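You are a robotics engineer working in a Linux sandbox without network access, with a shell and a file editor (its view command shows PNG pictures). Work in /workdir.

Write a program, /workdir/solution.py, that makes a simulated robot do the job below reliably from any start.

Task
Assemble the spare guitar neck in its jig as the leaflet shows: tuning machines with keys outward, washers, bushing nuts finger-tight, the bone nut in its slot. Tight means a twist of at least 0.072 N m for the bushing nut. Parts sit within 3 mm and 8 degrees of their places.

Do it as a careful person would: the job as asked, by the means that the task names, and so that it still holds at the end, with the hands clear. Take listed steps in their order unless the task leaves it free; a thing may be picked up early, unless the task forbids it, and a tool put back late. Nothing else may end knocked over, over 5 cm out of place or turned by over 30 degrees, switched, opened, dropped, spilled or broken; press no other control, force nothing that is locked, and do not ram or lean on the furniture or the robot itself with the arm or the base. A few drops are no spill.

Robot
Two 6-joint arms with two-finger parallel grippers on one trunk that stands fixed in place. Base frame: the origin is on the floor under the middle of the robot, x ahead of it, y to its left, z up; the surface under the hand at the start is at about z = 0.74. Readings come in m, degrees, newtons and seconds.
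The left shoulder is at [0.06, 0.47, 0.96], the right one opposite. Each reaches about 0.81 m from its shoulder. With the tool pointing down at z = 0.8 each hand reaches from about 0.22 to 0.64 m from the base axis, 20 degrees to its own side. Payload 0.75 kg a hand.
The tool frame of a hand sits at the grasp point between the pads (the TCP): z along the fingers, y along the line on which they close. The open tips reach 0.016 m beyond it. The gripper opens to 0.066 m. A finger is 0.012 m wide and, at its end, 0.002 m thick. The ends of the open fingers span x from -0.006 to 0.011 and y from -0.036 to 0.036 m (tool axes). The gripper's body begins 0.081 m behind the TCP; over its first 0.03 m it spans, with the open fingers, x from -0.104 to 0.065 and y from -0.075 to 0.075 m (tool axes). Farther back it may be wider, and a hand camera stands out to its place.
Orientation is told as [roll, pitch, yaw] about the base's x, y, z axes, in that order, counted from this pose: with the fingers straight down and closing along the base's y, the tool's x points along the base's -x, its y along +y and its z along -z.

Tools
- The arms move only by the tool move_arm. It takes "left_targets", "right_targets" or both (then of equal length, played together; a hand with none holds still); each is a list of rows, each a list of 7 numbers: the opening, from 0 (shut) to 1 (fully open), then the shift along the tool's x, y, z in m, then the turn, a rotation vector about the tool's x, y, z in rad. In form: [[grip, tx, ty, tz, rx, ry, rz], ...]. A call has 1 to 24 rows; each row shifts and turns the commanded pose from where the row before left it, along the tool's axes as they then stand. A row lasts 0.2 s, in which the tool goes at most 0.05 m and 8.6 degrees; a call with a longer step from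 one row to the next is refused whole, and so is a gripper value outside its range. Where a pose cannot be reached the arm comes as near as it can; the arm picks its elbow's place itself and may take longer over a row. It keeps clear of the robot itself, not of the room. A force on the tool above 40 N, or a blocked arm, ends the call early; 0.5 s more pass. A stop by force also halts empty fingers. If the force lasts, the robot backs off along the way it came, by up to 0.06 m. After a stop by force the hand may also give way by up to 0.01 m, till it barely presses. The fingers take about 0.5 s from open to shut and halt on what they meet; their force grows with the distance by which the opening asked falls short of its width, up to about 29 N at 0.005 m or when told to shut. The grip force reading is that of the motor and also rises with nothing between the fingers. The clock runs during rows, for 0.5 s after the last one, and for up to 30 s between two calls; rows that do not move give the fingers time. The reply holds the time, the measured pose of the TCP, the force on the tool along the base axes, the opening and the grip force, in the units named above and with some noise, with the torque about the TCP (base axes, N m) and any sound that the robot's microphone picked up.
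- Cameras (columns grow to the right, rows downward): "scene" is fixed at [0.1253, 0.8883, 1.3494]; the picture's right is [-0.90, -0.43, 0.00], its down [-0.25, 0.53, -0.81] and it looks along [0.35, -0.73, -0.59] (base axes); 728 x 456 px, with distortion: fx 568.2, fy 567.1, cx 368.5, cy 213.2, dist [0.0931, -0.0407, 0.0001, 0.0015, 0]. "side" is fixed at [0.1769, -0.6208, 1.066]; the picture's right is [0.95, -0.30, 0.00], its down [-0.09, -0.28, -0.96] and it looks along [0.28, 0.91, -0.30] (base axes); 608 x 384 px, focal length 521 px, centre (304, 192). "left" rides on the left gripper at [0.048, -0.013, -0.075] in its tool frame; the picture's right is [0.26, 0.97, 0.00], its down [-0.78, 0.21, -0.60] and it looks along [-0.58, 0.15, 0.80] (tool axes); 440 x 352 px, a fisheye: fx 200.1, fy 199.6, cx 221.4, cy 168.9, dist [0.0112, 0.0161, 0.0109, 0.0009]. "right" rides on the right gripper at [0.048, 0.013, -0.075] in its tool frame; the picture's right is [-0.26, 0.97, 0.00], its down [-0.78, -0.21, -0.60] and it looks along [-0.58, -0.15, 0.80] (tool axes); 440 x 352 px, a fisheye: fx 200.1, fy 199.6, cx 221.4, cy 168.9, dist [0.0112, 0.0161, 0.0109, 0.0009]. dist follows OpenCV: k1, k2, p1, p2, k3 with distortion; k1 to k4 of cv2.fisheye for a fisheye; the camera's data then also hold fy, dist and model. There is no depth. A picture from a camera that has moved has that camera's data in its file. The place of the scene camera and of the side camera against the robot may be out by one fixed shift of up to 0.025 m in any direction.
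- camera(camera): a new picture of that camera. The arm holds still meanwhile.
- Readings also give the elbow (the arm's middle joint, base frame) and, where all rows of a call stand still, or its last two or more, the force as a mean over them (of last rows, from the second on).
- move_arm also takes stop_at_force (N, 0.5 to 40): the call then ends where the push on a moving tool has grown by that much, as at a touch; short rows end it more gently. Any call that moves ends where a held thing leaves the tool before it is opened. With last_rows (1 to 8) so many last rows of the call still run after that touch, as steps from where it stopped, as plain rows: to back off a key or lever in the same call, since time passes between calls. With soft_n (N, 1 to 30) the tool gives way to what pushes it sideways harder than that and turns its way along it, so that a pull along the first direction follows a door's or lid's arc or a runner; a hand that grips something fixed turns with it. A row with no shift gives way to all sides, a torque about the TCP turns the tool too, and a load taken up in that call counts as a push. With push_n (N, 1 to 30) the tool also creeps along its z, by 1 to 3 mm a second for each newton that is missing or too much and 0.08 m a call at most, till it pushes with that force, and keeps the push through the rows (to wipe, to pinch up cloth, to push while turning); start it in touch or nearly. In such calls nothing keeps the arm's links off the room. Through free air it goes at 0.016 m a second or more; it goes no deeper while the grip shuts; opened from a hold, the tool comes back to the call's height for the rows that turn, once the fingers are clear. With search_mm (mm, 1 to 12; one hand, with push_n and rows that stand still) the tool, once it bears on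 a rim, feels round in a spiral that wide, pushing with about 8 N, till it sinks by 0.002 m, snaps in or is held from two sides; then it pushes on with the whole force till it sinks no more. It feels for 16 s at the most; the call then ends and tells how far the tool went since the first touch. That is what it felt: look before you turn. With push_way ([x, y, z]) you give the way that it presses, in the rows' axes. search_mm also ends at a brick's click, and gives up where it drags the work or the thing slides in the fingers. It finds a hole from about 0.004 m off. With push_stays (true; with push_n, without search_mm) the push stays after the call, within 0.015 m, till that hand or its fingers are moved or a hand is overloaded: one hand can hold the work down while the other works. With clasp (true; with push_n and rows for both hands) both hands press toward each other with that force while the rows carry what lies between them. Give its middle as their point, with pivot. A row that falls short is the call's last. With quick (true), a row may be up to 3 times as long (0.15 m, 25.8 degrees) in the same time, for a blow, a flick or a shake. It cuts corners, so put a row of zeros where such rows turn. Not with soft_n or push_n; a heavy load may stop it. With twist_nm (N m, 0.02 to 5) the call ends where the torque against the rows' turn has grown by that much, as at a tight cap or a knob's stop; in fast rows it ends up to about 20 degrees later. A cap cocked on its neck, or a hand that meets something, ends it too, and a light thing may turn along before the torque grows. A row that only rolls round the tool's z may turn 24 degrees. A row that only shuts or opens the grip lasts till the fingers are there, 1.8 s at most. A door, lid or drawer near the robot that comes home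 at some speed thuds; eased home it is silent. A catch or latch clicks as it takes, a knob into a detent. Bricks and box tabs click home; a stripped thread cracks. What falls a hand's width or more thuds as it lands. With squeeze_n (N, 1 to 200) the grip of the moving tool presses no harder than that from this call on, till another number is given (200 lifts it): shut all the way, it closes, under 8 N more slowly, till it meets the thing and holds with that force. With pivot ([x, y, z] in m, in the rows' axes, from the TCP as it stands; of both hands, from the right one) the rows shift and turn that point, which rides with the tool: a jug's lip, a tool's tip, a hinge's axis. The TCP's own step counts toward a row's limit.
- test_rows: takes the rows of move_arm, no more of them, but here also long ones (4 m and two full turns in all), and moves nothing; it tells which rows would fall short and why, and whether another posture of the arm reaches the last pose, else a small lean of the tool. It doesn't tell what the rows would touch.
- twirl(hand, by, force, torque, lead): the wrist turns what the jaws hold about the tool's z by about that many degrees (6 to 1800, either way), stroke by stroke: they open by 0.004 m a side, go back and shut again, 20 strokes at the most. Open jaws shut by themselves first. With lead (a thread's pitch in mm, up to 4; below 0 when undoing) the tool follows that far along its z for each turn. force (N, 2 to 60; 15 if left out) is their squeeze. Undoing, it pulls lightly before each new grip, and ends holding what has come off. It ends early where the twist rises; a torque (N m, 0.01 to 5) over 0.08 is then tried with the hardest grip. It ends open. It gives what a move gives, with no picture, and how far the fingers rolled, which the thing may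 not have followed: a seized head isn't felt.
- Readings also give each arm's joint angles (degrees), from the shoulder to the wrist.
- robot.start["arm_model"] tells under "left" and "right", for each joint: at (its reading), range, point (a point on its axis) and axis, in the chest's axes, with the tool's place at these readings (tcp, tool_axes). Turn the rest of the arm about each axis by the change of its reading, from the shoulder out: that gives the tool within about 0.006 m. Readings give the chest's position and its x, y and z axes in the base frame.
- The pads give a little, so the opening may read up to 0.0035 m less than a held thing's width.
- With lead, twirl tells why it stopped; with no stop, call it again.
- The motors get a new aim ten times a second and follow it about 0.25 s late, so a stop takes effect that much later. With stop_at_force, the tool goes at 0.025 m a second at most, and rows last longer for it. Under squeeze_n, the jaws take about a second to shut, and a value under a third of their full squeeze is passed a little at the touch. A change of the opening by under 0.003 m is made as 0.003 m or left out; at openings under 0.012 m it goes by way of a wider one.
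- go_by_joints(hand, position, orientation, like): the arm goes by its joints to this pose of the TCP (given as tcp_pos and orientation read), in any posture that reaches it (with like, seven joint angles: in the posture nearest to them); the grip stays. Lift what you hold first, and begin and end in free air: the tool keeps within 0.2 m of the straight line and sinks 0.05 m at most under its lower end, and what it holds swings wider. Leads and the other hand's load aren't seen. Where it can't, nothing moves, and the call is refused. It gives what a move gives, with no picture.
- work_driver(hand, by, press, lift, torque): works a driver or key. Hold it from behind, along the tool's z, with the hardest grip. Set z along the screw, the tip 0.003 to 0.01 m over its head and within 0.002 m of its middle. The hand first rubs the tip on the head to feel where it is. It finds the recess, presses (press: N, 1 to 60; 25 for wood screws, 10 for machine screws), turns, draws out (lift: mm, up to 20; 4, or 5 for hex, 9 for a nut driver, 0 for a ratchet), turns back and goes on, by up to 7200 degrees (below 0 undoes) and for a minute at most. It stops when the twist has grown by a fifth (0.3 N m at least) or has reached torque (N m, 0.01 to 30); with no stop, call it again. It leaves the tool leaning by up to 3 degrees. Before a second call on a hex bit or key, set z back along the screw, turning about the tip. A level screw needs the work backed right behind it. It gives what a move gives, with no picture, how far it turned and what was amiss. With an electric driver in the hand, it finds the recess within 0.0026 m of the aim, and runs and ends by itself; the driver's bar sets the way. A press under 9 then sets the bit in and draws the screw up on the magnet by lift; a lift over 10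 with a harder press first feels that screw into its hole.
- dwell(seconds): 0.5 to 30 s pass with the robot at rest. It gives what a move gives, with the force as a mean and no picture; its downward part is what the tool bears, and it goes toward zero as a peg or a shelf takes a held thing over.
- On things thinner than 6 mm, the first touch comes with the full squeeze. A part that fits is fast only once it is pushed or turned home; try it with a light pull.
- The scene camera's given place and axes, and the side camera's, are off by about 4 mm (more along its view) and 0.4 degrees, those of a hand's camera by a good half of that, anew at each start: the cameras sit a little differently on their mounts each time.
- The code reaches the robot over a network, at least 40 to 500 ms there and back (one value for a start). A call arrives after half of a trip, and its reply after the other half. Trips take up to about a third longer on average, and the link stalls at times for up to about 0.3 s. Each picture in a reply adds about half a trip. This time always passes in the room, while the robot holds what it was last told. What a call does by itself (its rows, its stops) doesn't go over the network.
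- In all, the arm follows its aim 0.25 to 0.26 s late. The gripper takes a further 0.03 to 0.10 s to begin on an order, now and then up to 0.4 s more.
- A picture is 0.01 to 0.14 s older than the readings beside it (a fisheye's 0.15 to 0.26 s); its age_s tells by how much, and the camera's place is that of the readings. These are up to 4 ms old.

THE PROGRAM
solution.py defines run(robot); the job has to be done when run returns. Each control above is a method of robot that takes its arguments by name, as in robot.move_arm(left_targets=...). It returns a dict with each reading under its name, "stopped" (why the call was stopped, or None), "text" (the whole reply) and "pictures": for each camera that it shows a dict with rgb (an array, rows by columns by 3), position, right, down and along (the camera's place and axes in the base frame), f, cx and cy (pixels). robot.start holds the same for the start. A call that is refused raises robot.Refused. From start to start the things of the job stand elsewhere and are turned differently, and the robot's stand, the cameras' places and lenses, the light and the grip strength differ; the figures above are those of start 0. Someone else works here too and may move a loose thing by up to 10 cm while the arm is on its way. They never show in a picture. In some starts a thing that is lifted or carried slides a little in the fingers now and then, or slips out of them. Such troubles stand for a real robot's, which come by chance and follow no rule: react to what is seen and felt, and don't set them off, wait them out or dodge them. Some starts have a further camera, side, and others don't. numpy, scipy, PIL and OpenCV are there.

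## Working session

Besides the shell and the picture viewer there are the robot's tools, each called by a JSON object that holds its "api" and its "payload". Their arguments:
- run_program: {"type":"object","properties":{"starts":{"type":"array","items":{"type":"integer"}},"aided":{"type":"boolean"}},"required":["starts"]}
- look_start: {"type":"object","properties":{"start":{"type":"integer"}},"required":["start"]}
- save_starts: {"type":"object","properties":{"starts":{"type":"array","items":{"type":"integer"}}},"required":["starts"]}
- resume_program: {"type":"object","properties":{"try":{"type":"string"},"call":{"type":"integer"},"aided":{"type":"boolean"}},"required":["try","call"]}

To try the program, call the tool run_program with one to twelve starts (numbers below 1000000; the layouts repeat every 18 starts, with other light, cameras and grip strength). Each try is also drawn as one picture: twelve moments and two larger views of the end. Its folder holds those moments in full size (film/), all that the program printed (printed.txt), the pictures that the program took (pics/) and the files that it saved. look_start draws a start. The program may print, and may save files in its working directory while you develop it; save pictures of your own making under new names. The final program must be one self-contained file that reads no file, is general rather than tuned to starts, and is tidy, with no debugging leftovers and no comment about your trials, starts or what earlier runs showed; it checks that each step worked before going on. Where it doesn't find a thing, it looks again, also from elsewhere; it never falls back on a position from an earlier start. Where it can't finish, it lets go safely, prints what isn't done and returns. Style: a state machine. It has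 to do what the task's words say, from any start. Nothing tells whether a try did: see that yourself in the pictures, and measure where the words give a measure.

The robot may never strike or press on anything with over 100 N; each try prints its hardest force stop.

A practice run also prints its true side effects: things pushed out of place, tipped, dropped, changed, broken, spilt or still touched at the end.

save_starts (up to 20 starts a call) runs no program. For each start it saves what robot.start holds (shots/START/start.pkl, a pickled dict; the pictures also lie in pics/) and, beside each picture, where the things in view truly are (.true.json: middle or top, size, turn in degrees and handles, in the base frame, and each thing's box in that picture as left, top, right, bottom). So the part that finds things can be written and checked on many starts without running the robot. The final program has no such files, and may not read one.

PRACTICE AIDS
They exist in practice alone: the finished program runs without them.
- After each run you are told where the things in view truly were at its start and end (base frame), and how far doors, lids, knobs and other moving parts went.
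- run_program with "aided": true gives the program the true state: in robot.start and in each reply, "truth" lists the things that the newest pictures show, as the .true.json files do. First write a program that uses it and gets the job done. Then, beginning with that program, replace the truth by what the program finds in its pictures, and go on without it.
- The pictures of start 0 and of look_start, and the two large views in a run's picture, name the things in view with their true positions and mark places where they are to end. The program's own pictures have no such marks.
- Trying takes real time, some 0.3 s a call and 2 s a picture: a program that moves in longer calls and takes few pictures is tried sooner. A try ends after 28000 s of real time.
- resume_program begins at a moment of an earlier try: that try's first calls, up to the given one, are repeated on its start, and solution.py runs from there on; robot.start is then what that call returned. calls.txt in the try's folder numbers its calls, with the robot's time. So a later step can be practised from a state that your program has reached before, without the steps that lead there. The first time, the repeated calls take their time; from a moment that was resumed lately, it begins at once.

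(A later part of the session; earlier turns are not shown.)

```bash
cd /workdir && cat src/g_skills.py
```

```text
# ---------------------------------------------------------------- handling parts

def sight(pictures, part, spread):
    """Correct a part's pose from pictures of it; tells whether they show it there."""
    pose, part.score = fit_outline(pictures, part.outline, part.pose, spread, part.level_axes())
    debug('sight', part.NAME, (step_between(part.pose, pose) * [1, 1, 1, 57, 57, 57]).round(1), round(part.score, 2))
    if part.score > 0.7 * part.SURE:
        part.pose = pose
    return part.score > 0.7 * part.SURE


def inspect(bench, arm, part):
    """Look at a part from close by, as it may have been moved or misjudged. Tells whether it lies about as expected."""
    pictures, expected = [bench.look(arm)], part.pose
    seen = sight(pictures, part, 2 * part.doubt())
    if not seen or isinstance(part, Nut):
        places = table_grid((-6, 6.1, -6, 6.1), 1.0).reshape(-1, 3) + part.centre
        places[:, 2] = surface(places, bench.supports())
        rivals = [rival for rival in recognise(bench, pictures, type(part), places, True) if rival.score > 0.9 * part.SURE]
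        debug('rivals', [(round(100 * rival.score), round(tilt_of(rival.pose))) for rival in rivals])
        best = max(rivals, key=lambda rival: rival.score, default=None)
        if best is not None and best.score > part.score + (0.1 if astray(part.pose) else 0.2):
            part.pose = best.pose
        elif not seen:
            bench.lose(part, True)
            raise Trouble(f'a {part.NAME} is not where it was')
    step = step_between(expected, part.pose)
    return norm(step[:3]) < 4 and np.degrees(norm(step[3:])) < 14


def centred(held):
    """A part's pose in the hand once the pads have drawn it to their middle and squared its faces along y."""
    facing = np.sign(held[1, 1]) * (abs(held[1, 1]) > 0.93)
    return nudge(held, np.r_[0, -held[1, 3], 0, np.cross(facing * held[:3, 1], Y)])


def in_hand(bench, arm):
    """Look how a part lies in the hand, where it may have slid or swivelled between the pads; tells whether it's seen.

    One picture can't tell a slide along the line of sight, so none is sought.
    """
    picture, part, held = bench.look(arm), arm.load, arm.held
    if not arm.holds():
        raise Trouble(f'the fingers have lost a {part.NAME}')
    pinch = carry(held, carry(inverse(held), TIP - 2 * Z) * Z)
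    ray = pinch - bench.calibration.mount(arm.side)[:3, 3]
    axes = inverse(held) @ shift(*pinch) @ turn(Y, np.degrees(np.arctan2(ray[0], ray[2])))
    pose, score = fit_outline([picture], part.CLOSE_UP, arm.load_pose, (1, 0.15, 0, 0, 0, 0), axes)
    swivelled, its_score = fit_outline([picture], part.CLOSE_UP, arm.load_pose, (1.5, 0.15, 0, 0, part.SWIVEL, 0), axes, count=800)
    angle = np.degrees(norm(step_between(pose, swivelled)[3:]))
    if angle > 4 and its_score > score + (0.08 if isinstance(part, Machine) else 0.12) + angle / 170:
        pose, score = swivelled, its_score
    debug('in hand', (step_between(np.eye(4), inverse(arm.load_pose) @ pose) * [1, 1, 1, 57, 57, 57]).round(1), round(score * 100), round(its_score * 100))
    if score > 0.2:
        part.pose, arm.held = pose, inverse(arm.pose) @ pose
    return score > 0.2


def check_hand(bench, arm):
    if not in_hand(bench, arm):
        raise Trouble(f'a {arm.load.NAME} does not lie well in the hand')


def pick(bench, arm, part, grasp):
    """Take a part and lift it. Tells whether it did; it doesn't if the part proves to lie otherwise."""
    if not astray(part.pose):
        part.pose = bench.best_turn(arm, part, grasp, part.pose)[1]
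    planned, centre = part.pose @ grasp, part.centre

    def tool():
        """The tool at the part as it is now seen, but not turned along with it if that leaves it no room or reach."""
        grasps = grasp, inverse(part.pose) @ shift(*part.centre - centre) @ planned
        return part.pose @ max(grasps, key=lambda way: min(bench.merit(arm, part, way, [part.pose], DARING), 2.5))

    opening = bench.widest(arm, part, planned)
    bench.take(arm).travel(shift(z=40) @ planned, opening)
    if not inspect(bench, arm, part):
        return False
    arm.slide(arm.standoff(tool()))
    sight([bench.look(arm)], part, part.doubt())
    aim = tool()
    bench.failures.append(aim)
    miss = arm.land(aim, part.AIM, press=part.PRESS)
    debug('landed', miss)
    if norm(miss[:2]) > 3 or miss[2] > 2.5:
        bench.lose(part)
        raise Trouble(f'the fingers do not get down round a {part.NAME}')
    if part.PRESS:
        arm.stay()
    arm.set_opening(0)
    debug('picked', (inverse(arm.pose) @ part.pose)[:3, 3] - inverse(grasp)[:3, 3], arm.opening)
    if isinstance(part, Nut) and arm.reads((Nut.STEM_GRIP[0], Nut.GRIP[1])) and not arm.reads(part.grip(grasp)):
        part.pose = part.pose @ shift(z=Nut.HEIGHT) @ turn(Y, 180)
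        arm.set_opening(opening)
        return False
    if not arm.reads(part.grip(grasp)):
        arm.set_opening(opening)
        bench.lose(part, True)
        raise Trouble(f'the fingers have missed a {part.NAME}')
    arm.seize(part, centred(inverse(arm.pose) @ part.pose))
    arm.slide(shift(z=15) @ arm.pose)
    in_hand(bench, arm)
    bench.failures.pop()
    return True


def convey(bench, arm, goal, pace=16.0):
    """Carry a part gently to a pose. So that a fall does little harm, it goes as straight over the table as the arm
    allows and no higher than what stands in the way asks.
    """
    relief, sweep = bench.relief(arm.load), arm.sweep(arm.pose, goal, pace)
    tips = np.array([carry(pose, TIP) for pose in sweep])
    for share in (1, 0.75, 0.5, 0):
        poses = [shift(*share * way) @ pose for pose, way in zip(sweep, np.linspace(tips[0], tips[-1], len(tips)) - tips)]
        if all(arm.reaches(arm.within_reach(arm.aloft(pose))) for pose in poses[1:-1]):
            break
    bulks = [arm.bulk(pose) for pose in poses]
    heights = np.array([pose[2, 3] + (relief(bulk) - bulk[:, 2]).max() for pose, bulk in zip(poses, bulks)]) + 9 + arm.load.DROOP
    heights[[0, -1]] = np.maximum(heights[[0, -1]], [arm.pose[2, 3], goal[2, 3]])
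    apart = np.abs(np.subtract.outer(range(len(poses)), range(len(poses))))
    arm.pass_through(poses, (heights - 0.6 * pace * np.maximum(apart - 1, 0)).max(1), goal, None, pace)


def release(bench, arm):
    """Let go without a jerk and draw the hand up."""
    part, arm.load = arm.load, None
    arm.set_opening(bench.widest(arm, part, arm.pose))
    arm.slide(shift(z=30) @ arm.pose)


def put_down(bench, arm, pose, look=True):
    """Set the part that an arm holds down on the bare table."""
    part = arm.load
    convey(bench, arm, arm.standoff(pose @ inverse(arm.held)))
    planned = pose @ inverse(arm.held)
    if look:
        in_hand(bench, arm)
    tool = max((pose @ inverse(arm.held), planned), key=arm.reaches)
    lowest = np.r_[carry(tool @ arm.held, part.corners), carry(tool, TIP_CORNERS)][:, 2].min()
    miss = arm.land(shift(z=-lowest) @ tool, 2.0, press=2.0, tries=1 + look)
    debug('put down', arm.load_pose[:3, 3], round(tilt_of(arm.load_pose)), miss)
    part.pose = part.settled(arm.load_pose)
    release(bench, arm)


def set_aside(bench, arm):
    """Empty a hand after a trouble: put down the part that it holds, or take note that it's gone.

    A machine that has slid through the fingers mostly hangs by its post, turned any way.
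    """
    part, known = arm.load, arm.holds()
    if part.post is not None:
        return release(bench, arm)
    if not known and isinstance(part, Machine) and arm.reads(Machine.POST_GRIP):
        arm.seize(part, arm.held @ shift(z=carry(inverse(arm.held), TIP)[2] - 29))
        part.corners = np.r_[part.corners, np.c_[circle(30), np.zeros(12)]]
    part.pose, grasp = arm.load_pose, inverse(arm.held)
    leans = sorted(range(-32, 45, 4), key=lambda lean: abs(lean - lean_of(part.settled(part.pose) @ grasp))) * arm.holds()
    pose = next((pose for lean in leans for pose in bench.resting_poses(arm, part, grasp, lean)), None)
    if pose is None:
        release(bench, arm)
    else:
        put_down(bench, arm, pose, known)
    if pose is None or not known:
        bench.lose(part)


def drag(bench, washer, arm, tool, way):
    """Drag a washer along with the shut fingers' corner in its hole, and look where it has got to."""
    hook = inverse(washer.pose) @ tool
    bench.take(arm).travel(shift(z=40) @ tool, washer.OPENING)
    if inspect(bench, arm, washer):
        arm.set_opening(0)
        miss = arm.land(washer.pose @ hook, washer.AIM, press=washer.PRESS)
        washer.pose = shift(*way) @ washer.pose
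        bench.lose(washer)
        aim = shift(*3 * way / norm(way) - 3 * Z) @ washer.pose @ hook
        arm.work([aim])
        arm.work([shift(*(carry(aim, TIP) - carry(arm.pose, TIP))[:2]) @ aim])
        debug('dragged', miss, carry(arm.pose, TIP) - carry(washer.pose @ hook, TIP))
        arm.stay()
        arm.slide(shift(z=30) @ arm.pose)
        search_near(bench, bench.lost.pop())


def rearrange(bench, parts):
    """Move the first of these parts that can be moved to where it lies better; tells whether there was one."""
    for part in parts:
        move = bench.rearrangement(part) if part.moves < 6 else None
        if move is not None:
            arm, grasp, pose = move
            debug('fetch', 'aside', part.NAME, part.pose[:3, 3], round(tilt_of(part.pose)), arm.side, round(lean_of(part.pose @ grasp)), pose[:2, 3].round(), round(lean_of(pose @ grasp)))
            part.moves += 1
            if pick(bench, arm, part, grasp):
                put_down(bench, arm, pose)
            return True
        stranded = isinstance(part, Washer) and tilt_of(part.pose) < 10 and not bench.takings(part)
        move = bench.dragging(part) if stranded else None
        if move is not None:
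            debug('fetch', 'drag', part.pose[:3, 3], move[0].side, round(lean_of(move[1])), move[2])
            drag(bench, part, *move)
            return True
    return False


def fetch(bench, kind, posts, rate):
    """Get a part of this kind into a hand that can take it to one of the posts; returns the arm and the post."""
    for _ in range(12):
        parts = bench.loose(kind)
        if not parts:
            raise Missing(f'no loose {kind.NAME} is in sight')
        ready = [part for part in parts if not astray(part.pose)]
        plan = ready and bench.choose(ready, posts, rate)
        if plan:
            part, post, arm, grasp, stopover = plan
            debug('fetch', kind.NAME, part.pose[:3, 3], round(tilt_of(part.pose)), post, arm.side, round(lean_of(part.pose @ grasp)), None if stopover is None else stopover[:2, 3].round())
            if pick(bench, arm, part, grasp):
                if stopover is None:
                    return arm, post
                put_down(bench, arm, stopover)
        elif not rearrange(bench, parts + bench.neighbours(parts)):
            break
    for part in bench.loose(kind):
        bench.lose(part, True)
    raise Trouble(f'no {kind.NAME} can be brought to its place')


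# ---------------------------------------------------------------- tuning machines

FRESH_SLACK, POST_SLACK = 2.8, 4.6


def cornered(arm, seat, tilt, inset, height):
    """A machine tipped onto the corner away from its key and toward the arm, so far in from the pocket's corner."""
    side = np.sign((arm.calibration.shoulder(arm.side) - seat[:3, 3]) @ seat[:3, 1])
    corner = np.array([-9.6, 9.6 * side, 0])
    return (seat @ shift(*corner) @ shift(inset, -side * inset, height) @ turn(Y, -tilt) @ turn(X, -side * tilt)
            @ shift(*-corner))


def seat_machine(bench, arm, seat):
    """Dip one corner into the pocket, slide it against both walls and stand the machine up there."""
    def tool(*stage):
        return cornered(arm, seat, *stage) @ inverse(arm.held)

    convey(bench, arm, shift(z=16) @ seat @ inverse(arm.held))
    for attempt, inset in enumerate((3, 5, 4, 6)):
        check_hand(bench, arm)
        if bench.room(arm, tool(0, 0, 0), round(arm.opening), [arm.load]) < -2:
            raise Trouble('a tuning machine has swivelled in the hand')
        arm.approach(tool(7, inset, 0))
        arm.glide(tool(7, inset, 0), free=False)
        arm.work([tool(7, -3.5, -1), tool(4, -3.5, -2), tool(0, -3.5, -5), tool(0, 0, -6)], pace=3)
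        off = inverse(seat) @ arm.load_pose
        debug('seat', off[:3, 3], round(tilt_of(off), 1), round(heading(off), 1))
        if norm(off[:2, 3]) < 2.2 + 0.5 * attempt and off[2, 3] < 2.1:
            arm.stay()
            arm.load.pose = seat
            return release(bench, arm)
        arm.work([shift(z=8) @ arm.pose])
        arm.slide(shift(z=16) @ seat @ inverse(arm.held))
    raise Trouble('a tuning machine does not go into its pocket')


def stands_in_pocket(pictures, machine, slack):
    """Look whether a machine stands flat in its pocket, with the top of its post within some slack of its place.

    If it doesn't, it keeps the pose in which it is seen.
    """
    seat = machine.pose = pocket_pose(machine.post)
    seen = sight(pictures, machine, (0.8, 0.8, 0.8, 3, 3, 2))
    off = inverse(seat) @ machine.pose
    debug('machine', machine.post, off[:3, 3], round(tilt_of(off), 1), round(heading(off), 1), carry(off, (0, 0, 35))[:2])
    machine.done = seen and off[2, 3] < 1.6 and norm(carry(off, (0, 0, 35))[:2]) < slack
    machine.pose = seat if machine.done else machine.pose
    return machine.done


def check_machines(bench, newest=None):
    """Look from several sides whether the machines in the jig stand flat; any other counts as loose again."""
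    pictures = look_over(bench, [np.array([x, y, 20.0]) for x in (-25, 25) for y in (-25, 25)], distance=170)
    amiss = [machine for machine in bench.known(Machine)
             if machine.post and not stands_in_pocket(pictures, machine, FRESH_SLACK if machine is newest else POST_SLACK)]
    for machine in amiss:
        machine.post = None
        if machine.score < 0.7 * machine.SURE:
            bench.lose(machine)
    if amiss:
        raise Trouble('a tuning machine does not stand flat in its pocket')


def fit_machine(bench, post):
    """Put a machine into a pocket, or take out the last one that was to follow it if the hand has no room there."""
    seat, model = pocket_pose(post), Machine(np.eye(4))

    def rate(_, arm, grasp):
        return bench.merit(arm, model, grasp, [seat, cornered(arm, seat, 7, 2.5, 2)])

    later = [machine for other in POSTS[POSTS.index(post):] for machine in bench.known(Machine) if machine.post == other]
    if later and not bench.ways(model, functools.partial(rate, post)):
        later[-1].post, later[-1].done = None, False
        if rearrange(bench, later[-1:]):
            return
    arm, _ = fetch(bench, Machine, [post], rate)
    machine = arm.load
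    seat_machine(bench, arm, seat)
    machine.post = post
    if not stands_in_pocket([bench.look(arm)], machine, FRESH_SLACK):
        check_machines(bench, machine)
```

```bash
cd /workdir && cat src/h_neck.py src/i_fasten.py src/j_bone.py
```

```text
# ---------------------------------------------------------------- the neck

NECK_MASS, NECK_BALANCE, HEEL = 0.45, 262.0, np.array([0.0, 535.0, 0.0])
COLLAR_HEIGHT, CARRYING_HEIGHT = 4.2, 73.0


def sight_neck(bench, spread):
    """Correct the neck's pose from the left hand's picture and the right one's from two sides.

    If the neck is in the left hand, that also tells how it lies there.
    """
    arm, neck = bench.left, bench.neck
    if arm.load is neck and not arm.holds():
        raise Trouble('the fingers have lost the neck')
    expected = arm.load_pose if arm.load is neck else neck.pose
    sides, aside = [bench.right.gazing(np.array([5.0, 5.0, 50.0]), 195, yaw, 42) for yaw in (0, 75)], expected[0, 3] > 60
    for widening in (1, 3):
        neck.pose = expected
        bench.calibration.loosen(neck, widening * np.array(spread))
        fits = [bench.look(arm).fits.get(neck, (0, 1))]
        for pose in sorted(sides, key=lambda pose: norm(pose[:3, 3] - bench.right.pose[:3, 3])):
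            if norm(pose[:3, 3] - bench.right.pose[:3, 3]) > 10:
                bench.right.travel(pose, FULL_OPENING)
            fits.append(bench.look(bench.right).fits.get(neck, (0, 1)))
        debug('neck', step_between(NECK_SEATED, neck.pose)[:3], np.degrees(step_between(NECK_SEATED, neck.pose)[3:]), np.ravel(fits))
        if sum(fitting > max(15, 0.4 * due) for fitting, due in fits) >= 2 - aside:
            arm.held = inverse(arm.pose) @ neck.pose
            return
    neck.pose = expected
    if arm.load is not neck:
        bench.located.remove(neck)
    raise Trouble('the neck is not where it should be')


def neck_heights(neck):
    """How far the last pair of holes and the heel lie above their places."""
    return carry(neck.pose, [(0, 40, 0), HEEL])[:, 2] - NECK_SEATED[2, 3]


def on_posts(neck):
    return norm(neck.pose[:2, 3]) < 4 and abs(heading(neck.pose)) < 2 and neck_heights(neck)[0] < 18


def resting_pose(bench):
    return shift(z=REST_TOP) @ bench.rest.pose


def grasp_neck(bench):
    """Take the neck where it balances, with the right hand's camera over the pockets."""
    arm, neck = bench.left, bench.neck
    for spare, lean in itertools.product((6, 3, 0), range(12, 43, 2)):
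        grasp = grip_at((0, NECK_BALANCE, 1 + tip_rise(lean)), -90, lean)
        if all(arm.reaches(shift(spare, -spare) @ pose @ grasp) for pose in (neck.pose, NECK_SEATED, resting_pose(bench))):
            break
    else:
        raise Trouble('the neck is out of reach')
    bench.take(arm).travel(shift(z=45) @ neck.pose @ grasp, FULL_OPENING)
    sight_neck(bench, (3, 3, 1, 0.3, 0.3, 0.5))
    arm.land(neck.pose @ grasp, 1.5)
    arm.set_opening(0)
    if not arm.reads((38, 50)):
        raise Trouble('the fingers have missed the neck')
    arm.seize(neck, inverse(arm.pose) @ neck.pose)
    arm.bear(NECK_MASS)


def move_neck(bench, pose, pace, spread):
    bench.left.slide(pose @ inverse(bench.left.held), pace=pace)
    sight_neck(bench, spread)


def neck_aim(height, pitch):
    return shift(z=height) @ NECK_SEATED @ turn(X, pitch)


def thread_neck(bench):
    """Bring the neck over the jig and lower it, headstock first, till the posts stand through their holes."""
    neck, start = bench.neck, bench.neck.pose
    for pose in (shift(z=12) @ start, shift(z=CARRYING_HEIGHT - start[2, 3]) @ start):
        move_neck(bench, pose, 12, (2, 2, 2, 1.5, 1.5, 0.5))
    for attempt in range(8):
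        move_neck(bench, neck_aim(44, 1.5), 12, (2, 2, 2, 1.5, 1.5, 0.5))
        move_neck(bench, neck_aim(36, 1.5), 4, (1, 1, 1, 0.3, 0.3, 0.3))
        if norm(neck.pose[:2, 3]) < 1.6 + 0.1 * attempt:
            move_neck(bench, neck_aim(20, 1.5), 4, (1, 1, 3, 0.6, 0.3, 0.3))
            if neck_heights(neck)[0] < 28:
                move_neck(bench, neck_aim(9, 1.5), 4, (1, 1, 3, 0.6, 0.3, 0.3))
                if on_posts(neck):
                    return
    raise Trouble('the headstock does not go over the posts')


def jiggle(arm, goal, beat):
    """Go to a pose while the first and the last joint, which leave the height alone, sweep the headstock about."""
    first, last = arm.aimed, arm.calibration.joints(arm.side, goal)
    steps = np.arange(1, 24)
    path = first + (last - first) * np.minimum(steps / 12, 1)[:, None]
    path[:-1, 0] += np.radians(0.16) * np.sin(2 * np.pi * (steps[:-1] + beat) / 17)
    path[:-1, 5] += np.radians(0.46) * np.sin(2 * np.pi * (steps[:-1] + beat) / 6)
    arm.follow(list(path), free=False)


def seat_neck(bench):
    """With the heel in the air and the headstock resting lightly, work the holes over the machines' collars."""
    arm, neck = bench.left, bench.neck
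    for attempt in range(5):
        nose = neck.pose[2, 3] - NECK_SEATED[2, 3] - 6
        jiggle(arm, neck_aim(nose, np.degrees((7 - nose) / NECK_BALANCE)) @ inverse(arm.held), 23 * attempt)
        sight_neck(bench, (1, 1, 3, 1, 0.3, 0.3))
        if neck_heights(neck)[0] < COLLAR_HEIGHT - 1.5:
            return


def lay_neck(bench):
    """Let go of the neck: in the jig if the posts stand through it, else back on its rest."""
    arm, neck = bench.left, bench.neck
    if not arm.holds():
        bench.located.remove(neck)
    elif on_posts(neck):
        arm.work([neck_aim(-2, 0.7) @ inverse(arm.held), neck_aim(-3, 0.2) @ inverse(arm.held)], pace=2)
    else:
        for pose in (arm.load_pose, resting_pose(bench)):
            arm.slide(shift(z=max(CARRYING_HEIGHT + 4 - pose[2, 3], 0)) @ pose @ inverse(arm.held), pace=12)
        arm.work([shift(z=-3) @ resting_pose(bench) @ inverse(arm.held)], pace=4)
    neck.pose, arm.load = arm.load_pose, None
    arm.bear(0.0)
    arm.work([arm.pose])
    arm.set_opening(FULL_OPENING)
    arm.slide(shift(z=45) @ arm.pose)


def fit_neck(bench):
    """Seat the neck on the machines. One that lies neither there nor on its rest is only put back on the rest."""
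    neck = bench.neck
    rests = norm(step_between(neck.pose, resting_pose(bench)) * [1, 1, 1, 300, 100, 300]) < 20
    if rests:
        check_machines(bench)
    grasp_neck(bench)
    if rests:
        thread_neck(bench)
    if on_posts(neck):
        seat_neck(bench)
    lay_neck(bench)
    sight_neck(bench, (1, 1, 3, 0.6, 0.5, 0.3))
    look_over(bench, [np.array([x, y, 40.0]) for x, y in ((20, 400), (-60, 450), (30, 530), (-50, 130))], distance=170)
    debug('neck heights', neck_heights(neck))
    if not on_posts(neck) or neck_heights(neck).max() > 2.2:
        raise Trouble('the neck is not down in the jig')
    bench.neck_seated = True


# ---------------------------------------------------------------- washers and bushing nuts

POST_HEIGHT = 17.5
THREAD_START, NUT_HOME = -0.8, Washer.THICKNESS - Nut.STEM
FIRST_RESISTANCE, THREAD_STROKES = 0.09, 35
AIMS = [(-0.8, 0.6), (-0.8, 1.3), (-1.6, 0.8), (-0.6, 0), (0.3, 0.8), (-1.8, -0.4), (-0.6, -1), (-0.6, 2.2), (-2.6, 1.4),
        (1.2, 1.6), (0.8, -0.8), (-2.8, 0), (1.8, 0.4), (-0.8, -2)]
STROKE = np.linspace(30, -30, 9)


def leans_at_post(bench, arm, post):
    """The least and the most that a tool can lean while it puts something on a post."""
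    leans = [lean for lean in range(0, 46, 2) if all(
        arm.reaches(bench.on_headstock(post, height, arm.bearing(post)) @ shift(6) @ corner_grip(0, 1, lean))
        for height in (0, POST_HEIGHT + 18))]
    return (min(leans), max(leans)) if leans else (180, 180)


def post_rating(bench, posts, most_tilt):
    """Rates a grasp of a ring by how far the ring would have to tilt, and the tool to lean, at a post."""
    leans = {(arm, post): leans_at_post(bench, arm, post) for arm in bench.arms for post in posts}

    def rate(post, arm, grasp):
        lean = np.clip(lean_of(grasp), *leans[arm, post])
        return 6 - 6 * ((lean - lean_of(grasp)) / most_tilt) ** 2 - (lean / 20) ** 2 - max(lean_of(grasp) - 28, 0) / 8

    return rate


def over_post(bench, arm, post):
    """Bring a held ring down till a post's top stands in it, aiming round about if it lands on that top."""
    top = bench.on_headstock(post, POST_HEIGHT, arm.bearing(post))
    (least, most), is_nut = leans_at_post(bench, arm, post), isinstance(arm.load, Nut)

    def tool(x, y, z):
        lean = np.clip(lean_of(inverse(arm.held)), least - 2 * is_nut, most + 4)
        return top @ shift(x, y, z) @ pointing(0, lean) @ shift(*-arm.held[:3, 3])

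    convey(bench, arm, arm.standoff(tool(0, 0, -6), point=arm.held[:3, 3]))
    for x, y in AIMS[:8] if is_nut else AIMS:
        check_hand(bench, arm)
        entered = tool(x, y, -6)
        if arm.stretch(entered) > LONGEST_REACH + 4 or is_nut and tilt_of(entered @ arm.held) > 4:
            break
        arm.approach(entered, arm.held[:3, 3])
        hover = inverse(top) @ arm.load_pose
        arm.glide(entered, free=False)
        debug('over', (x, y), hover[:3, 3], (inverse(top) @ arm.load_pose)[:3, 3])
        if (inverse(top) @ arm.load_pose)[2, 3] < -3.5:
            return
        arm.glide(arm.standoff(entered, point=arm.held[:3, 3]))
    raise Trouble(f'a {arm.load.NAME} does not go over its post')


def check_washer(bench, pictures, washer, post):
    """Look whether a washer lies round its post. The bare hole looks a little like one."""
    pose, score = fit_outline(pictures, Washer.OUTLINE, bench.on_headstock(post), (1, 1, 0.5, 0, 0, 0))
    debug('washer', post, (pose - bench.on_headstock(post))[:3, 3], round(100 * score))
    washer.pose = bench.on_headstock(post)
    if score > 0.74 and norm((pose - washer.pose)[:3, 3]) < 3:
        washer.post, washer.done = post, True
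    return washer.done


def fit_washer(bench, posts):
    """Put a washer on one of the posts."""
    arm, post = fetch(bench, Washer, posts, post_rating(bench, posts, 32))
    washer = arm.load
    over_post(bench, arm, post)
    lowest = np.r_[carry(arm.load_pose, washer.corners), carry(arm.pose, TIP_CORNERS)][:, 2].min()
    arm.sink(shift(*bench.on_headstock(post)[:3, 3] - [*arm.load_pose[:2, 3], lowest]) @ arm.pose)
    release(bench, arm)
    if not (check_washer(bench, [bench.look(arm)], washer, post)
            or check_washer(bench, look_over(bench, [bench.on_headstock(post)[:3, 3]], distance=150), washer, post)):
        bench.lose(washer)
        raise Trouble('a washer has missed its post')


def start_nut(bench, posts):
    """Set a nut on one of the posts and start its thread."""
    arm, post = fetch(bench, Nut, posts, post_rating(bench, posts, 1))
    over_post(bench, arm, post)
    nut, grasp = arm.load, inverse(upright(*arm.load_pose[:3, 3], heading(arm.load_pose))) @ arm.pose
    foot = upright(*arm.load_pose[:2, 3], bench.on_headstock(post)[2, 3], heading(arm.load_pose))
    nut.pose, nut.post = bench.on_headstock(post, THREAD_START, heading(foot)), post

    def tool(height, yaw=0.0):
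        return foot @ upright(0, 0, height, yaw) @ grasp

    arm.sink(tool(-3))
    debug('sunk', (inverse(foot) @ arm.load_pose)[:3, 3])
    swing = [yaw for yaw in STROKE if arm.reaches(shift(z=3) @ tool(0, yaw))]
    for attempt in range(4):
        arm.work([tool(-5 - 2 * attempt, yaw) for yaw in [yaw for yaw in swing[::-1] if yaw > 0 or attempt] + swing[1:]], pace=40)
        debug('swing', len(swing), round((inverse(foot) @ arm.load_pose)[2, 3], 1))
        if (inverse(foot) @ arm.load_pose)[2, 3] < THREAD_START + 1.2:
            break
    arm.stay()
    nut.pose = bench.on_headstock(post, THREAD_START, heading(arm.load_pose))
    release(bench, arm)


def nut_height(bench, arm, nut):
    """Look how far above the headstock the end of a nut's stem stands."""
    post = nut.post
    expected = bench.on_headstock(post, (THREAD_START + NUT_HOME) / 2, heading(nut.pose))
    nut.pose, score = fit_outline([bench.look(arm)], Nut.ON_POST, expected, (0.3, 0.3, 2, 0, 0, 20))
    height = (inverse(bench.on_headstock(post)) @ nut.pose)[2, 3]
    debug('height', height, round(wrap(heading(nut.pose) - heading(arm.pose), 60)), round(100 * score))
    return height


def twist_nut(arm, poses, stepwise):
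    """Grip a nut and turn it along the poses, stepwise once it resists.

    Returns the poses passed and whether the nut has forced the shut fingers apart. That takes their whole strength,
    about 0.1 N m, and so tells that it is tight.
    """
    done = 0
    if stepwise:
        arm.set_opening(0)
    else:
        try:
            arm.work(poses[1:], 0, pace=40, lead=1, twist_nm=FIRST_RESISTANCE)
            return poses, False
        except Stopped:
            done = np.argmin([abs(wrap(heading(arm.pose) - heading(pose))) for pose in poses])
    narrowest = arm.opening
    while done + 1 < len(poses):
        done += 1
        arm.work([poses[done]], pace=40)
        narrowest = min(narrowest, arm.opening)
        if Nut.WIDTH - 1.1 < narrowest < arm.opening - 0.4:
            return poses[:done + 1], True
    return poses, False


def tighten_nut(bench, nut):
    """Run a nut down by sixths of a turn, with the leaning hand swinging about its axis, till it is tight."""
    def stroke(arm, lean):
        return [bench.on_headstock(nut.post, Washer.THICKNESS + 1.2, arm.bearing(nut.post) + yaw) @ corner_grip(0, 1.2, lean)
                for yaw in STROKE]

    leans = {arm: arm.least_lean(lambda lean: [shift(z=14) @ pose for pose in stroke(arm, lean)]) for arm in bench.arms}
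    arm = min(bench.arms, key=leans.get)
    poses = stroke(arm, leans[arm])
    bench.take(arm).travel(arm.standoff(shift(z=1.5) @ poses[0]), nut.OPENING + 4)
    bench.look(arm)
    debug('tighten', nut.post, arm.side, leans[arm])
    arm.land(shift(z=1.5) @ poses[0], 2.0)
    arm.set_opening(0)
    if arm.opening < nut.GRIP[0]:
        nut.post = None
        bench.lose(nut)
        raise Trouble('a bushing nut has missed its post')
    bias, forced = np.zeros(3), 0
    for count in range(1, THREAD_STROKES + 14):
        nut.strokes += 1
        passed, tight = twist_nut(arm, [shift(*-bias) @ pose for pose in poses], forced or nut.strokes >= THREAD_STROKES)
        debug('stroke', nut.strokes, arm.opening, len(passed), tight, bias)
        arm.work(passed[::-1], nut.OPENING, pace=40, lead=1)
        bias = np.clip(bias + 0.4 * (carry(arm.pose, TIP) - carry(poses[0], TIP)), -3, 3)
        forced = forced + 1 if tight else 0
        nut.done = forced > 1 and (nut.strokes > 0.8 * THREAD_STROKES or nut_height(bench, arm, nut) < NUT_HOME + 2)
        if nut.done:
            return arm.slide(shift(z=30) @ arm.pose)
        if count % 6 == 0:
            arm.anchor(arm.command)
    if nut_height(bench, arm, nut) > THREAD_START - 1:
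        nut.post, nut.strokes = None, 0
    raise Trouble('a bushing nut does not run down its thread')


# ---------------------------------------------------------------- the bone nut

LIP = LIP_TOP - SLOT_FLOOR


def slot_pose(bench):
    return bench.neck.pose @ shift(0, np.mean(SLOT), SLOT_FLOOR)


def seat_bone(bench, arm):
    """Set the bone nut on the slot's lip, slide it against the fretboard's end and work it down there."""
    def tool(x, y, z, yaw=0.0):
        return slot_pose(bench) @ upright(x, y, z, yaw) @ inverse(arm.held)

    def offset():
        return (inverse(slot_pose(bench)) @ arm.load_pose)[:3, 3]

    convey(bench, arm, arm.standoff(tool(0, -3.5, LIP)))
    for attempt, back in enumerate((-3.5, -3.5, -5, -2.5, -6)):
        check_hand(bench, arm)
        arm.land(tool(0, back, LIP), 1.0, press=1.5)
        debug('bone landed', offset())
        arm.work([tool(0, 4 + attempt, LIP - 2)], pace=1.5)
        debug('bone pushed', offset())
        wiggle = [tool(-1.5, 3, -3, yaw * (1 + attempt / 2)) for yaw in (0, 1.2, -1.2, 0.8, -0.8, 0)]
        arm.work(wiggle + [tool(-1.5, 0, -5)], pace=3)
        debug('bone down', offset())
        if offset()[2] < LIP - 1.7 and abs(offset()[1]) < 2.5 + attempt / 4:
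            break
        arm.slide(arm.standoff(tool(0, back, LIP)))
    else:
        raise Trouble('the bone nut does not go into its slot')
    aim = np.array([-1.5, offset()[1], -1.0])
    for _ in range(8):
        if abs(offset()[0]) < 0.8:
            break
        aim[0] -= 0.7 * np.clip(offset()[0], -1.5, 1.5)
        arm.work([tool(*aim)], pace=1.0)
        debug('bone centred', offset())
    arm.stay()
    arm.load.pose = slot_pose(bench) @ shift(offset()[0])
    release(bench, arm)


def fit_bone(bench):
    model = Bone(np.eye(4))
    arm, _ = fetch(bench, Bone, [None], lambda _, arm, grasp: bench.merit(
        arm, model, grasp, [slot_pose(bench) @ shift(0, y, z) for y, z in ((-5, LIP), (5, 0))]))
    bone = arm.load
    seat_bone(bench, arm)
    pictures = [bench.look(arm)] + look_over(bench, [slot_pose(bench)[:3, 3]], 50, 130)
    if not (sight(pictures, bone, (1, 1, 1, 3, 1, 1)) and shaded_right(pictures, bone)):
        bench.lose(bone)
        raise Trouble('the bone nut has missed its slot')
    off = inverse(slot_pose(bench)) @ bone.pose
    debug('bone', off[:3, 3], tilt_of(off), heading(off))
    if norm(off[:3, 3]) > 2.2 or tilt_of(off) > 7:
        raise Trouble('the bone nut is not down in its slot')
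    bone.done = True
```

```bash
cd /workdir && cat src/k_survey.py src/l_finder.py src/m_job.py
```

```text
# ---------------------------------------------------------------- getting to know the bench

ALL_ROUND = np.arange(-180, 180, 4)


def lattice(xs, ys):
    """Points on the table in rows that go back and forth."""
    return [np.array([x, y, 0.0]) for index, y in enumerate(ys) for x in xs[::1 if index % 2 else -1]]


def locate_jig(bench, count):
    """Make the jig, as all cameras together see it, the origin of the world; each time with the hands elsewhere."""
    views = bench.robot.start['pictures']
    for arm in bench.arms:
        arm.anchor(arm.command)
        if count:
            aside = -SIDES[arm.side] * (240 + 100 * np.sin(2.4 * count))
            arm.travel(bench.calibration.base @ shift(320, aside, 1050) @ pointing(0, 15))
    if count:
        views = {name: bench.robot.camera(camera=name)['pictures'][name] for name in views}
    pictures = [Picture(view) for view in views.values()]
    for picture in pictures:
        picture.pose = shift(z=-TABLE_HEIGHT) @ picture.pose
    score, pose = search_body(pictures, bench.jig, 0.0, (100, 900, -500, 700), ALL_ROUND)
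    debug('jig', round(100 * score), pose[:2, 3], heading(pose))
    if score < 0.42:
        raise Trouble('the jig is not in sight')
    bench.calibration.set_origin(shift(z=TABLE_HEIGHT) @ pose)
    bench.located = [bench.jig]


def orient(bench, arm):
    """Find the jig's plate in an arm's camera, and so where that arm stands; then look at it from other sides."""
    calibration, points = bench.calibration, np.array([(x, y, 15.0) for x in (-40, 40) for y in (-60, 150)])
    before = copy.deepcopy((calibration.errors, calibration.covariance))
    for distance, yaw in ((270, 0), (320, arm.bearing((0, 0))), (230, -arm.bearing((0, 0)) / 3)):
        calibration.errors, calibration.covariance = copy.deepcopy(before)
        if bench.take(arm).watch((-10, 20, 0), distance, yaw, 20.0):
            narrow = arm.picture()
            arm.set_opening(FULL_OPENING)
            picture = arm.picture()
            score, pose = search_body([picture], bench.jig, 0.0, (-200, 200, -250, 750), np.arange(-12, 13, 4))
            calibration.absorb_points(picture, points, picture.project(carry(pose, points)), 4.0)
            fitting, due = calibration.absorb_edges(picture, [bench.jig]).get(bench.jig, (0, 1))
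            debug('orient', arm.side, round(100 * score), pose[:2, 3], heading(pose), fitting, due)
            if fitting > max(40, 0.55 * due):
                break
    else:
        raise Trouble(f'the {arm.side} hand does not find the jig')
    pictures = [narrow, picture]
    for yaw in (1, 1.9):
        if arm.watch((-20, -10 * SIDES[arm.side], 0), 190, yaw * arm.bearing((0, 0))):
            pictures.append(bench.look(arm))
    if not calibration.absorb_fingers(arm.side, pictures):
        raise Trouble(f'the {arm.side} camera does not show its fingers')
    bench.oriented.append(arm)
    debug('fingers', calibration.errors[arm.side][18:21])


def look_over(bench, points, yaw=0.0, distance=200.0):
    """Pictures of these points, each from the arm that is nearer."""
    pictures = []
    for arm in sorted(bench.arms, key=lambda arm: norm(arm.pose[:2, 3])):
        for point in points:
            if bench.nearer_arm(point) is arm and arm.vantage(point, distance, yaw) is not None:
                bench.take(arm).watch(point, distance, yaw)
                pictures.append(bench.look(arm))
    return pictures


def locate_body(bench, pictures, body, levels, yaws, spread):
    """Find a body that lies at one of these levels."""
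    score, pose = max((search_body(pictures, body, level, TABLE, yaws, bench.located * (len(levels) == 1))
                       for level in levels), key=lambda entry: entry[0])
    debug('body', round(100 * score), pose[:3, 3], heading(pose))
    if score < 0.45:
        raise Trouble(f'the {"neck" if body is bench.neck else "parts board"} is not in sight')
    body.pose = pose
    bench.calibration.loosen(body, spread)
    bench.located.append(body)


def locate_bodies(bench, pictures):
    """Find the neck, at first on its rest, and the parts board; they then sharpen the pictures' poses."""
    flat = (4, 4, 0.01, 0.01, 0.01, 0.7)
    if bench.neck not in bench.located and bench.rest in bench.located:
        locate_body(bench, pictures, bench.neck, range(0, 61, 15), ALL_ROUND, (4, 4, 8, 2, 4, 1))
    if bench.neck not in bench.located:
        locate_body(bench, pictures, bench.neck, [REST_TOP], ALL_ROUND, flat)
    if bench.board not in bench.located:
        locate_body(bench, pictures, bench.board, [0.0], ALL_ROUND / 2, flat)
    for picture in pictures:
        if bench.rest not in bench.located:
            bench.rest.pose = shift(z=-REST_TOP) @ bench.neck.pose
        bench.calibration.absorb_edges(picture, bench.bodies)
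    bench.located = list(bench.bodies)
    debug('bodies', bench.neck.pose[:3, 3], heading(bench.neck.pose), bench.board.pose[:3, 3], heading(bench.board.pose))


def locate_table(bench, pictures):
    """Outline the part of the table that the pictures show."""
    grid = table_grid(TABLE, 2.0)
    pale = cv2.morphologyEx(np.uint8(likeness_map(pictures, grid, 'table') > 0.85), cv2.MORPH_OPEN, np.ones((9, 9)))
    if pale.sum() < 5000:
        raise Trouble('the table is not in sight')
    bench.table = Prism(cv2.convexHull(grid[pale > 0][:, :2].astype(np.float32))[:, 0], -1, 0)
    debug('table', bench.table.outline.min(0), bench.table.outline.max(0))


def survey(bench, count):
    """Look over the whole table, each time from other places, for whatever is not yet located."""
    swerve = np.array([np.sin(2.4 * count), np.sin(1.7 * count), 0])
    columns = (-160, -55, 55, 160)[:3 + min(count, 1)]
    points = [point + (25, 55, 0) * swerve for point in lattice(columns, range(-200, 561, 126))]
    pictures = look_over(bench, points, 35 * swerve[0])
    if bench.table is None:
        locate_table(bench, pictures)
    if len(bench.located) < len(bench.bodies):
        locate_bodies(bench, pictures)
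    find_parts(bench, pictures, KINDS if count > 2 else bench.mislaid)


def search_near(bench, part):
    """Look for a lost part where it was last, then round about. A washer may have come down round a post."""
    centre, pictures, before = part.centre * [1, 1, 0], [], bench.missing(type(part))
    posts = [post for post in bench.open_posts(Washer) * (bench.neck_seated and isinstance(part, Washer))
             if norm(bench.on_headstock(post)[:2, 3] - centre[:2]) < 20]
    for radius, count, reach in ((25, 2, 70), (95, 6, 160)):
        if 0 < before == bench.missing(type(part)):
            pictures += look_over(bench, centre + np.c_[circle(radius, count), np.zeros(count)])
            if pictures and any(check_washer(bench, pictures, part, post) for post in posts):
                bench.parts.append(part)
            else:
                find_parts(bench, pictures, [type(part)], np.add.outer(centre[:2], (-reach, reach)).ravel(), 2)


# ---------------------------------------------------------------- finding the small parts

WORK_AREA = (-300, 230, -270, 660)


def views_of(bench, pictures, point, count=3):
    """The pictures that show a place best, with nothing in the way."""
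    around = point + np.c_[circle(7, 4), np.zeros(4)]
    views = []
    for picture in pictures:
        quality, rays = picture.view_of(around).min(), around - picture.eye
        if quality > 0.02 and (trace(bench.located, picture.eye, rays / norm(rays)[:, None])[2] > norm(rays) - 6).all():
            views.append((quality, picture))
    views.sort(key=lambda view: -view[0])
    return [picture for quality, picture in views[:count] if quality > 0.15 * views[0][0]]


def cluttered_tiles(bench, pictures, area):
    """Groups of places at which the pictures agree that something small lies on the table or on the kit."""
    grid = table_grid(area, 1.5)
    grid[..., 2] = surface(grid, bench.supports())
    sums, weights = 0.0, 1e-6
    for picture in pictures:
        weight = cv2.erode(picture.view_of(grid + 8 * Z), np.ones((7, 7)))
        clutter = cv2.remap(picture.clutter(), picture.project(grid + 8 * Z).astype(np.float32), None, cv2.INTER_LINEAR)
        sums, weights = sums + weight * np.log(clutter + 0.01), weights + weight
    cluttered = (weights > 0.03) & (np.exp(sums / weights) > 0.037) & (grid[..., 2] < 50)
    cluttered[cluttered] = bench.inside_table(grid[cluttered]) > 6
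    for part in bench.parts:
        local = carry(inverse(part.pose), grid[cluttered] + 4 * Z)
        cluttered[cluttered] = np.min([prism.distance(local) for prism in part.solids], 0) > 4
    for row, column in itertools.product(*(range(0, size, 10) for size in cluttered.shape)):
        tile = np.s_[row:row + 10, column:column + 10]
        if cluttered[tile].sum() > 5:
            yield grid[tile][cluttered[tile]]


def shaded_right(views, part):
    swatch = part.swatch()
    shades = np.concatenate([view.balance(view.read(view.project(swatch)))[view.shows(view.project(swatch))]
                             for view in views if len(swatch)] + [np.zeros((0, 3))])
    return len(shades) == 0 or part.SHADES[0] < (shades - COLOURS['table']).mean() < part.SHADES[1]


def recognise(bench, views, kind, places, fallen):
    """For each posture of a kind, the part that suits the views best at or near one of these places.

    A part that stands on its head looks much like an upright one and is rarer, so it scores less.
    """
    places = places[np.argsort(norm(places - places.mean(0)))]
    on_board = bool(surface(places[0], [bench.board]))
    for posture, yaws in kind.POSTURES + kind.ON_BOARD * on_board + kind.FALLEN * fallen:
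        part, best = kind(posture), -1.0
        for yaw in yaws:
            poses = np.tile(turn(Z, yaw) @ posture, (len(places), 1, 1))
            poses[:, :3, 3] += places
            scores = outline_scores(views[:2] if len(yaws) > 20 else views, part.outline, poses)
            if scores.max() > best:
                part.pose, best = poses[scores.argmax()], scores.max()
        if best > 0.55 * kind.SURE:
            spread = (0.8, 0.8, 0, 0, 0, (len(yaws) > 1) * yaws.step / 2)
            part.pose, part.score = fit_outline(views, part.outline, part.pose, spread, part.level_axes(), 5, 60)
            part.score -= 0.11 * (tilt_of(posture) > 160)
            if shaded_right(views, part):
                yield part


def is_new(bench, part):
    """Whether a part has its place to itself."""
    taken = [other.centre for other in bench.parts] + [carry(body.pose, (*screw, 0)) for body in bench.bodies for screw in body.screws]
    return (norm((np.array(taken) - part.centre)[:, :2]).min() > 8
            and clearance(carry(part.pose, part.OUTLINE.points), 0, bench.parts + bench.bodies) > -0.8)


def find_parts(bench, pictures, fallen, area=WORK_AREA, credit=np.inf):
    """Add the missing parts that the pictures show to the bench; the large ones first, then the plainest.

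    The kinds named as fallen are also sought on their sides.
    """
    kinds, found = [kind for kind in KINDS if bench.missing(kind)], []
    for places in cluttered_tiles(bench, pictures, area):
        views = views_of(bench, pictures, places.mean(0) + 8 * Z)
        if views:
            found += [part for kind in kinds for part in recognise(bench, views, kind, places, kind in fallen)]
    for part in sorted(found, key=lambda part: (not isinstance(part, Machine), 0.3 * bench.mistrust(part) - part.score)):
        if part.score > part.SURE and bench.missing(type(part)) and bench.mistrust(part) < credit and is_new(bench, part):
            bench.parts.append(part)
            debug('found', part.NAME, part.pose[:3, 3], round(tilt_of(part.pose)), round(100 * part.score))


# ---------------------------------------------------------------- the state machine

class Job:
    """The leaflet's steps as states. Each does one piece of work, checks it and returns the state that follows.

    A trouble leads through recover and search back to the first state; the states whose work stands pass on at once.
    """

    PATIENCE = 10

    def __init__(self, robot):
        self.bench, self.state = Bench(robot), self.orient
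        self.surveys, self.troubles, self.fewest_left = 0, 0, np.inf

    def run(self):
        while self.state is not None:
            try:
                self.state = self.state()
            except (Trouble, self.bench.robot.Refused) as trouble:
                self.state = self.react(trouble)
            if len(self.left_to_do()) < self.fewest_left:
                self.troubles, self.fewest_left = 0, len(self.left_to_do())
            self.bench.whim = min(self.troubles, 4) / 10
            milestone(self)
        for item in self.left_to_do():
            print('Not done:', item)

    def react(self, trouble):
        print(f'{self.state.__name__}: {trouble}')
        debug('TROUBLE', self.state.__name__, repr(trouble))
        self.troubles += 1
        if self.troubles > self.PATIENCE:
            return self.finish if self.troubles < self.PATIENCE + 4 else None
        return self.survey if isinstance(trouble, Missing) else self.recover

    def left_to_do(self):
        bench = self.bench

        def each(kind, words):
            return [f'a {kind.NAME} {words}'] * (kind.COUNT - sum(part.done for part in bench.known(kind)))

        return (each(Machine, 'is not in its pocket') + ['the neck is not in the jig'] * (not bench.neck_seated)
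                + each(Washer, 'is not on its post') + each(Nut, 'is not tight') + each(Bone, 'is not in its slot'))

    def orient(self):
        bench = self.bench
        if not bench.oriented:
            locate_jig(bench, self.troubles)
        for arm in bench.arms[::-1]:
            if arm not in bench.oriented:
                orient(bench, arm)
        return self.machines if len(bench.located) == len(bench.bodies) else self.survey

    def survey(self):
        self.surveys += 1
        survey(self.bench, self.surveys - 1)
        return self.machines

    def machines(self):
        bench = self.bench
        if bench.missing(Machine):
            raise Missing('a tuning machine is not in sight')
        if not bench.neck_seated and rearrange(bench, bench.in_the_way()):
            return self.machines
        if not bench.open_posts(Machine):
            return self.neck
        fit_machine(bench, bench.open_posts(Machine)[0])
        return self.machines

    def neck(self):
        if not self.bench.neck_seated:
            fit_neck(self.bench)
        return self.washers

    def washers(self):
        posts = self.bench.open_posts(Washer)
        if not posts:
            return self.nuts
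        fit_washer(self.bench, posts)
        return self.washers

    def nuts(self):
        started = [nut for nut in self.bench.known(Nut) if nut.post is not None and not nut.done]
        if started:
            tighten_nut(self.bench, started[0])
        elif self.bench.open_posts(Nut):
            start_nut(self.bench, self.bench.open_posts(Nut))
        else:
            return self.bone
        return self.nuts

    def bone(self):
        if self.left_to_do():
            fit_bone(self.bench)
        return self.finish

    def recover(self):
        free_hands(self.bench)
        return self.search

    def search(self):
        while self.bench.lost:
            search_near(self.bench, self.bench.lost.pop())
        return self.orient

    def finish(self):
        free_hands(self.bench)
        self.bench.take(None)
        return None


def free_hands(bench):
    """Let go of whatever the hands hold, without dropping it, and draw them up."""
    for arm in bench.arms:
        arm.send(arm.still(2))
        if arm.load is bench.neck:
            lay_neck(bench)
        elif arm.load is not None:
            set_aside(bench, arm)
        elif arm.aloft(arm.pose)[2, 3] > arm.pose[2, 3] + 1:
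            arm.stay()
            arm.set_opening(max(arm.grip * FULL_OPENING, min(arm.opening + 10, FULL_OPENING) * (arm.grip == 0)))
            arm.slide(arm.aloft(arm.pose))


def run(robot):
    Job(robot).run()
```

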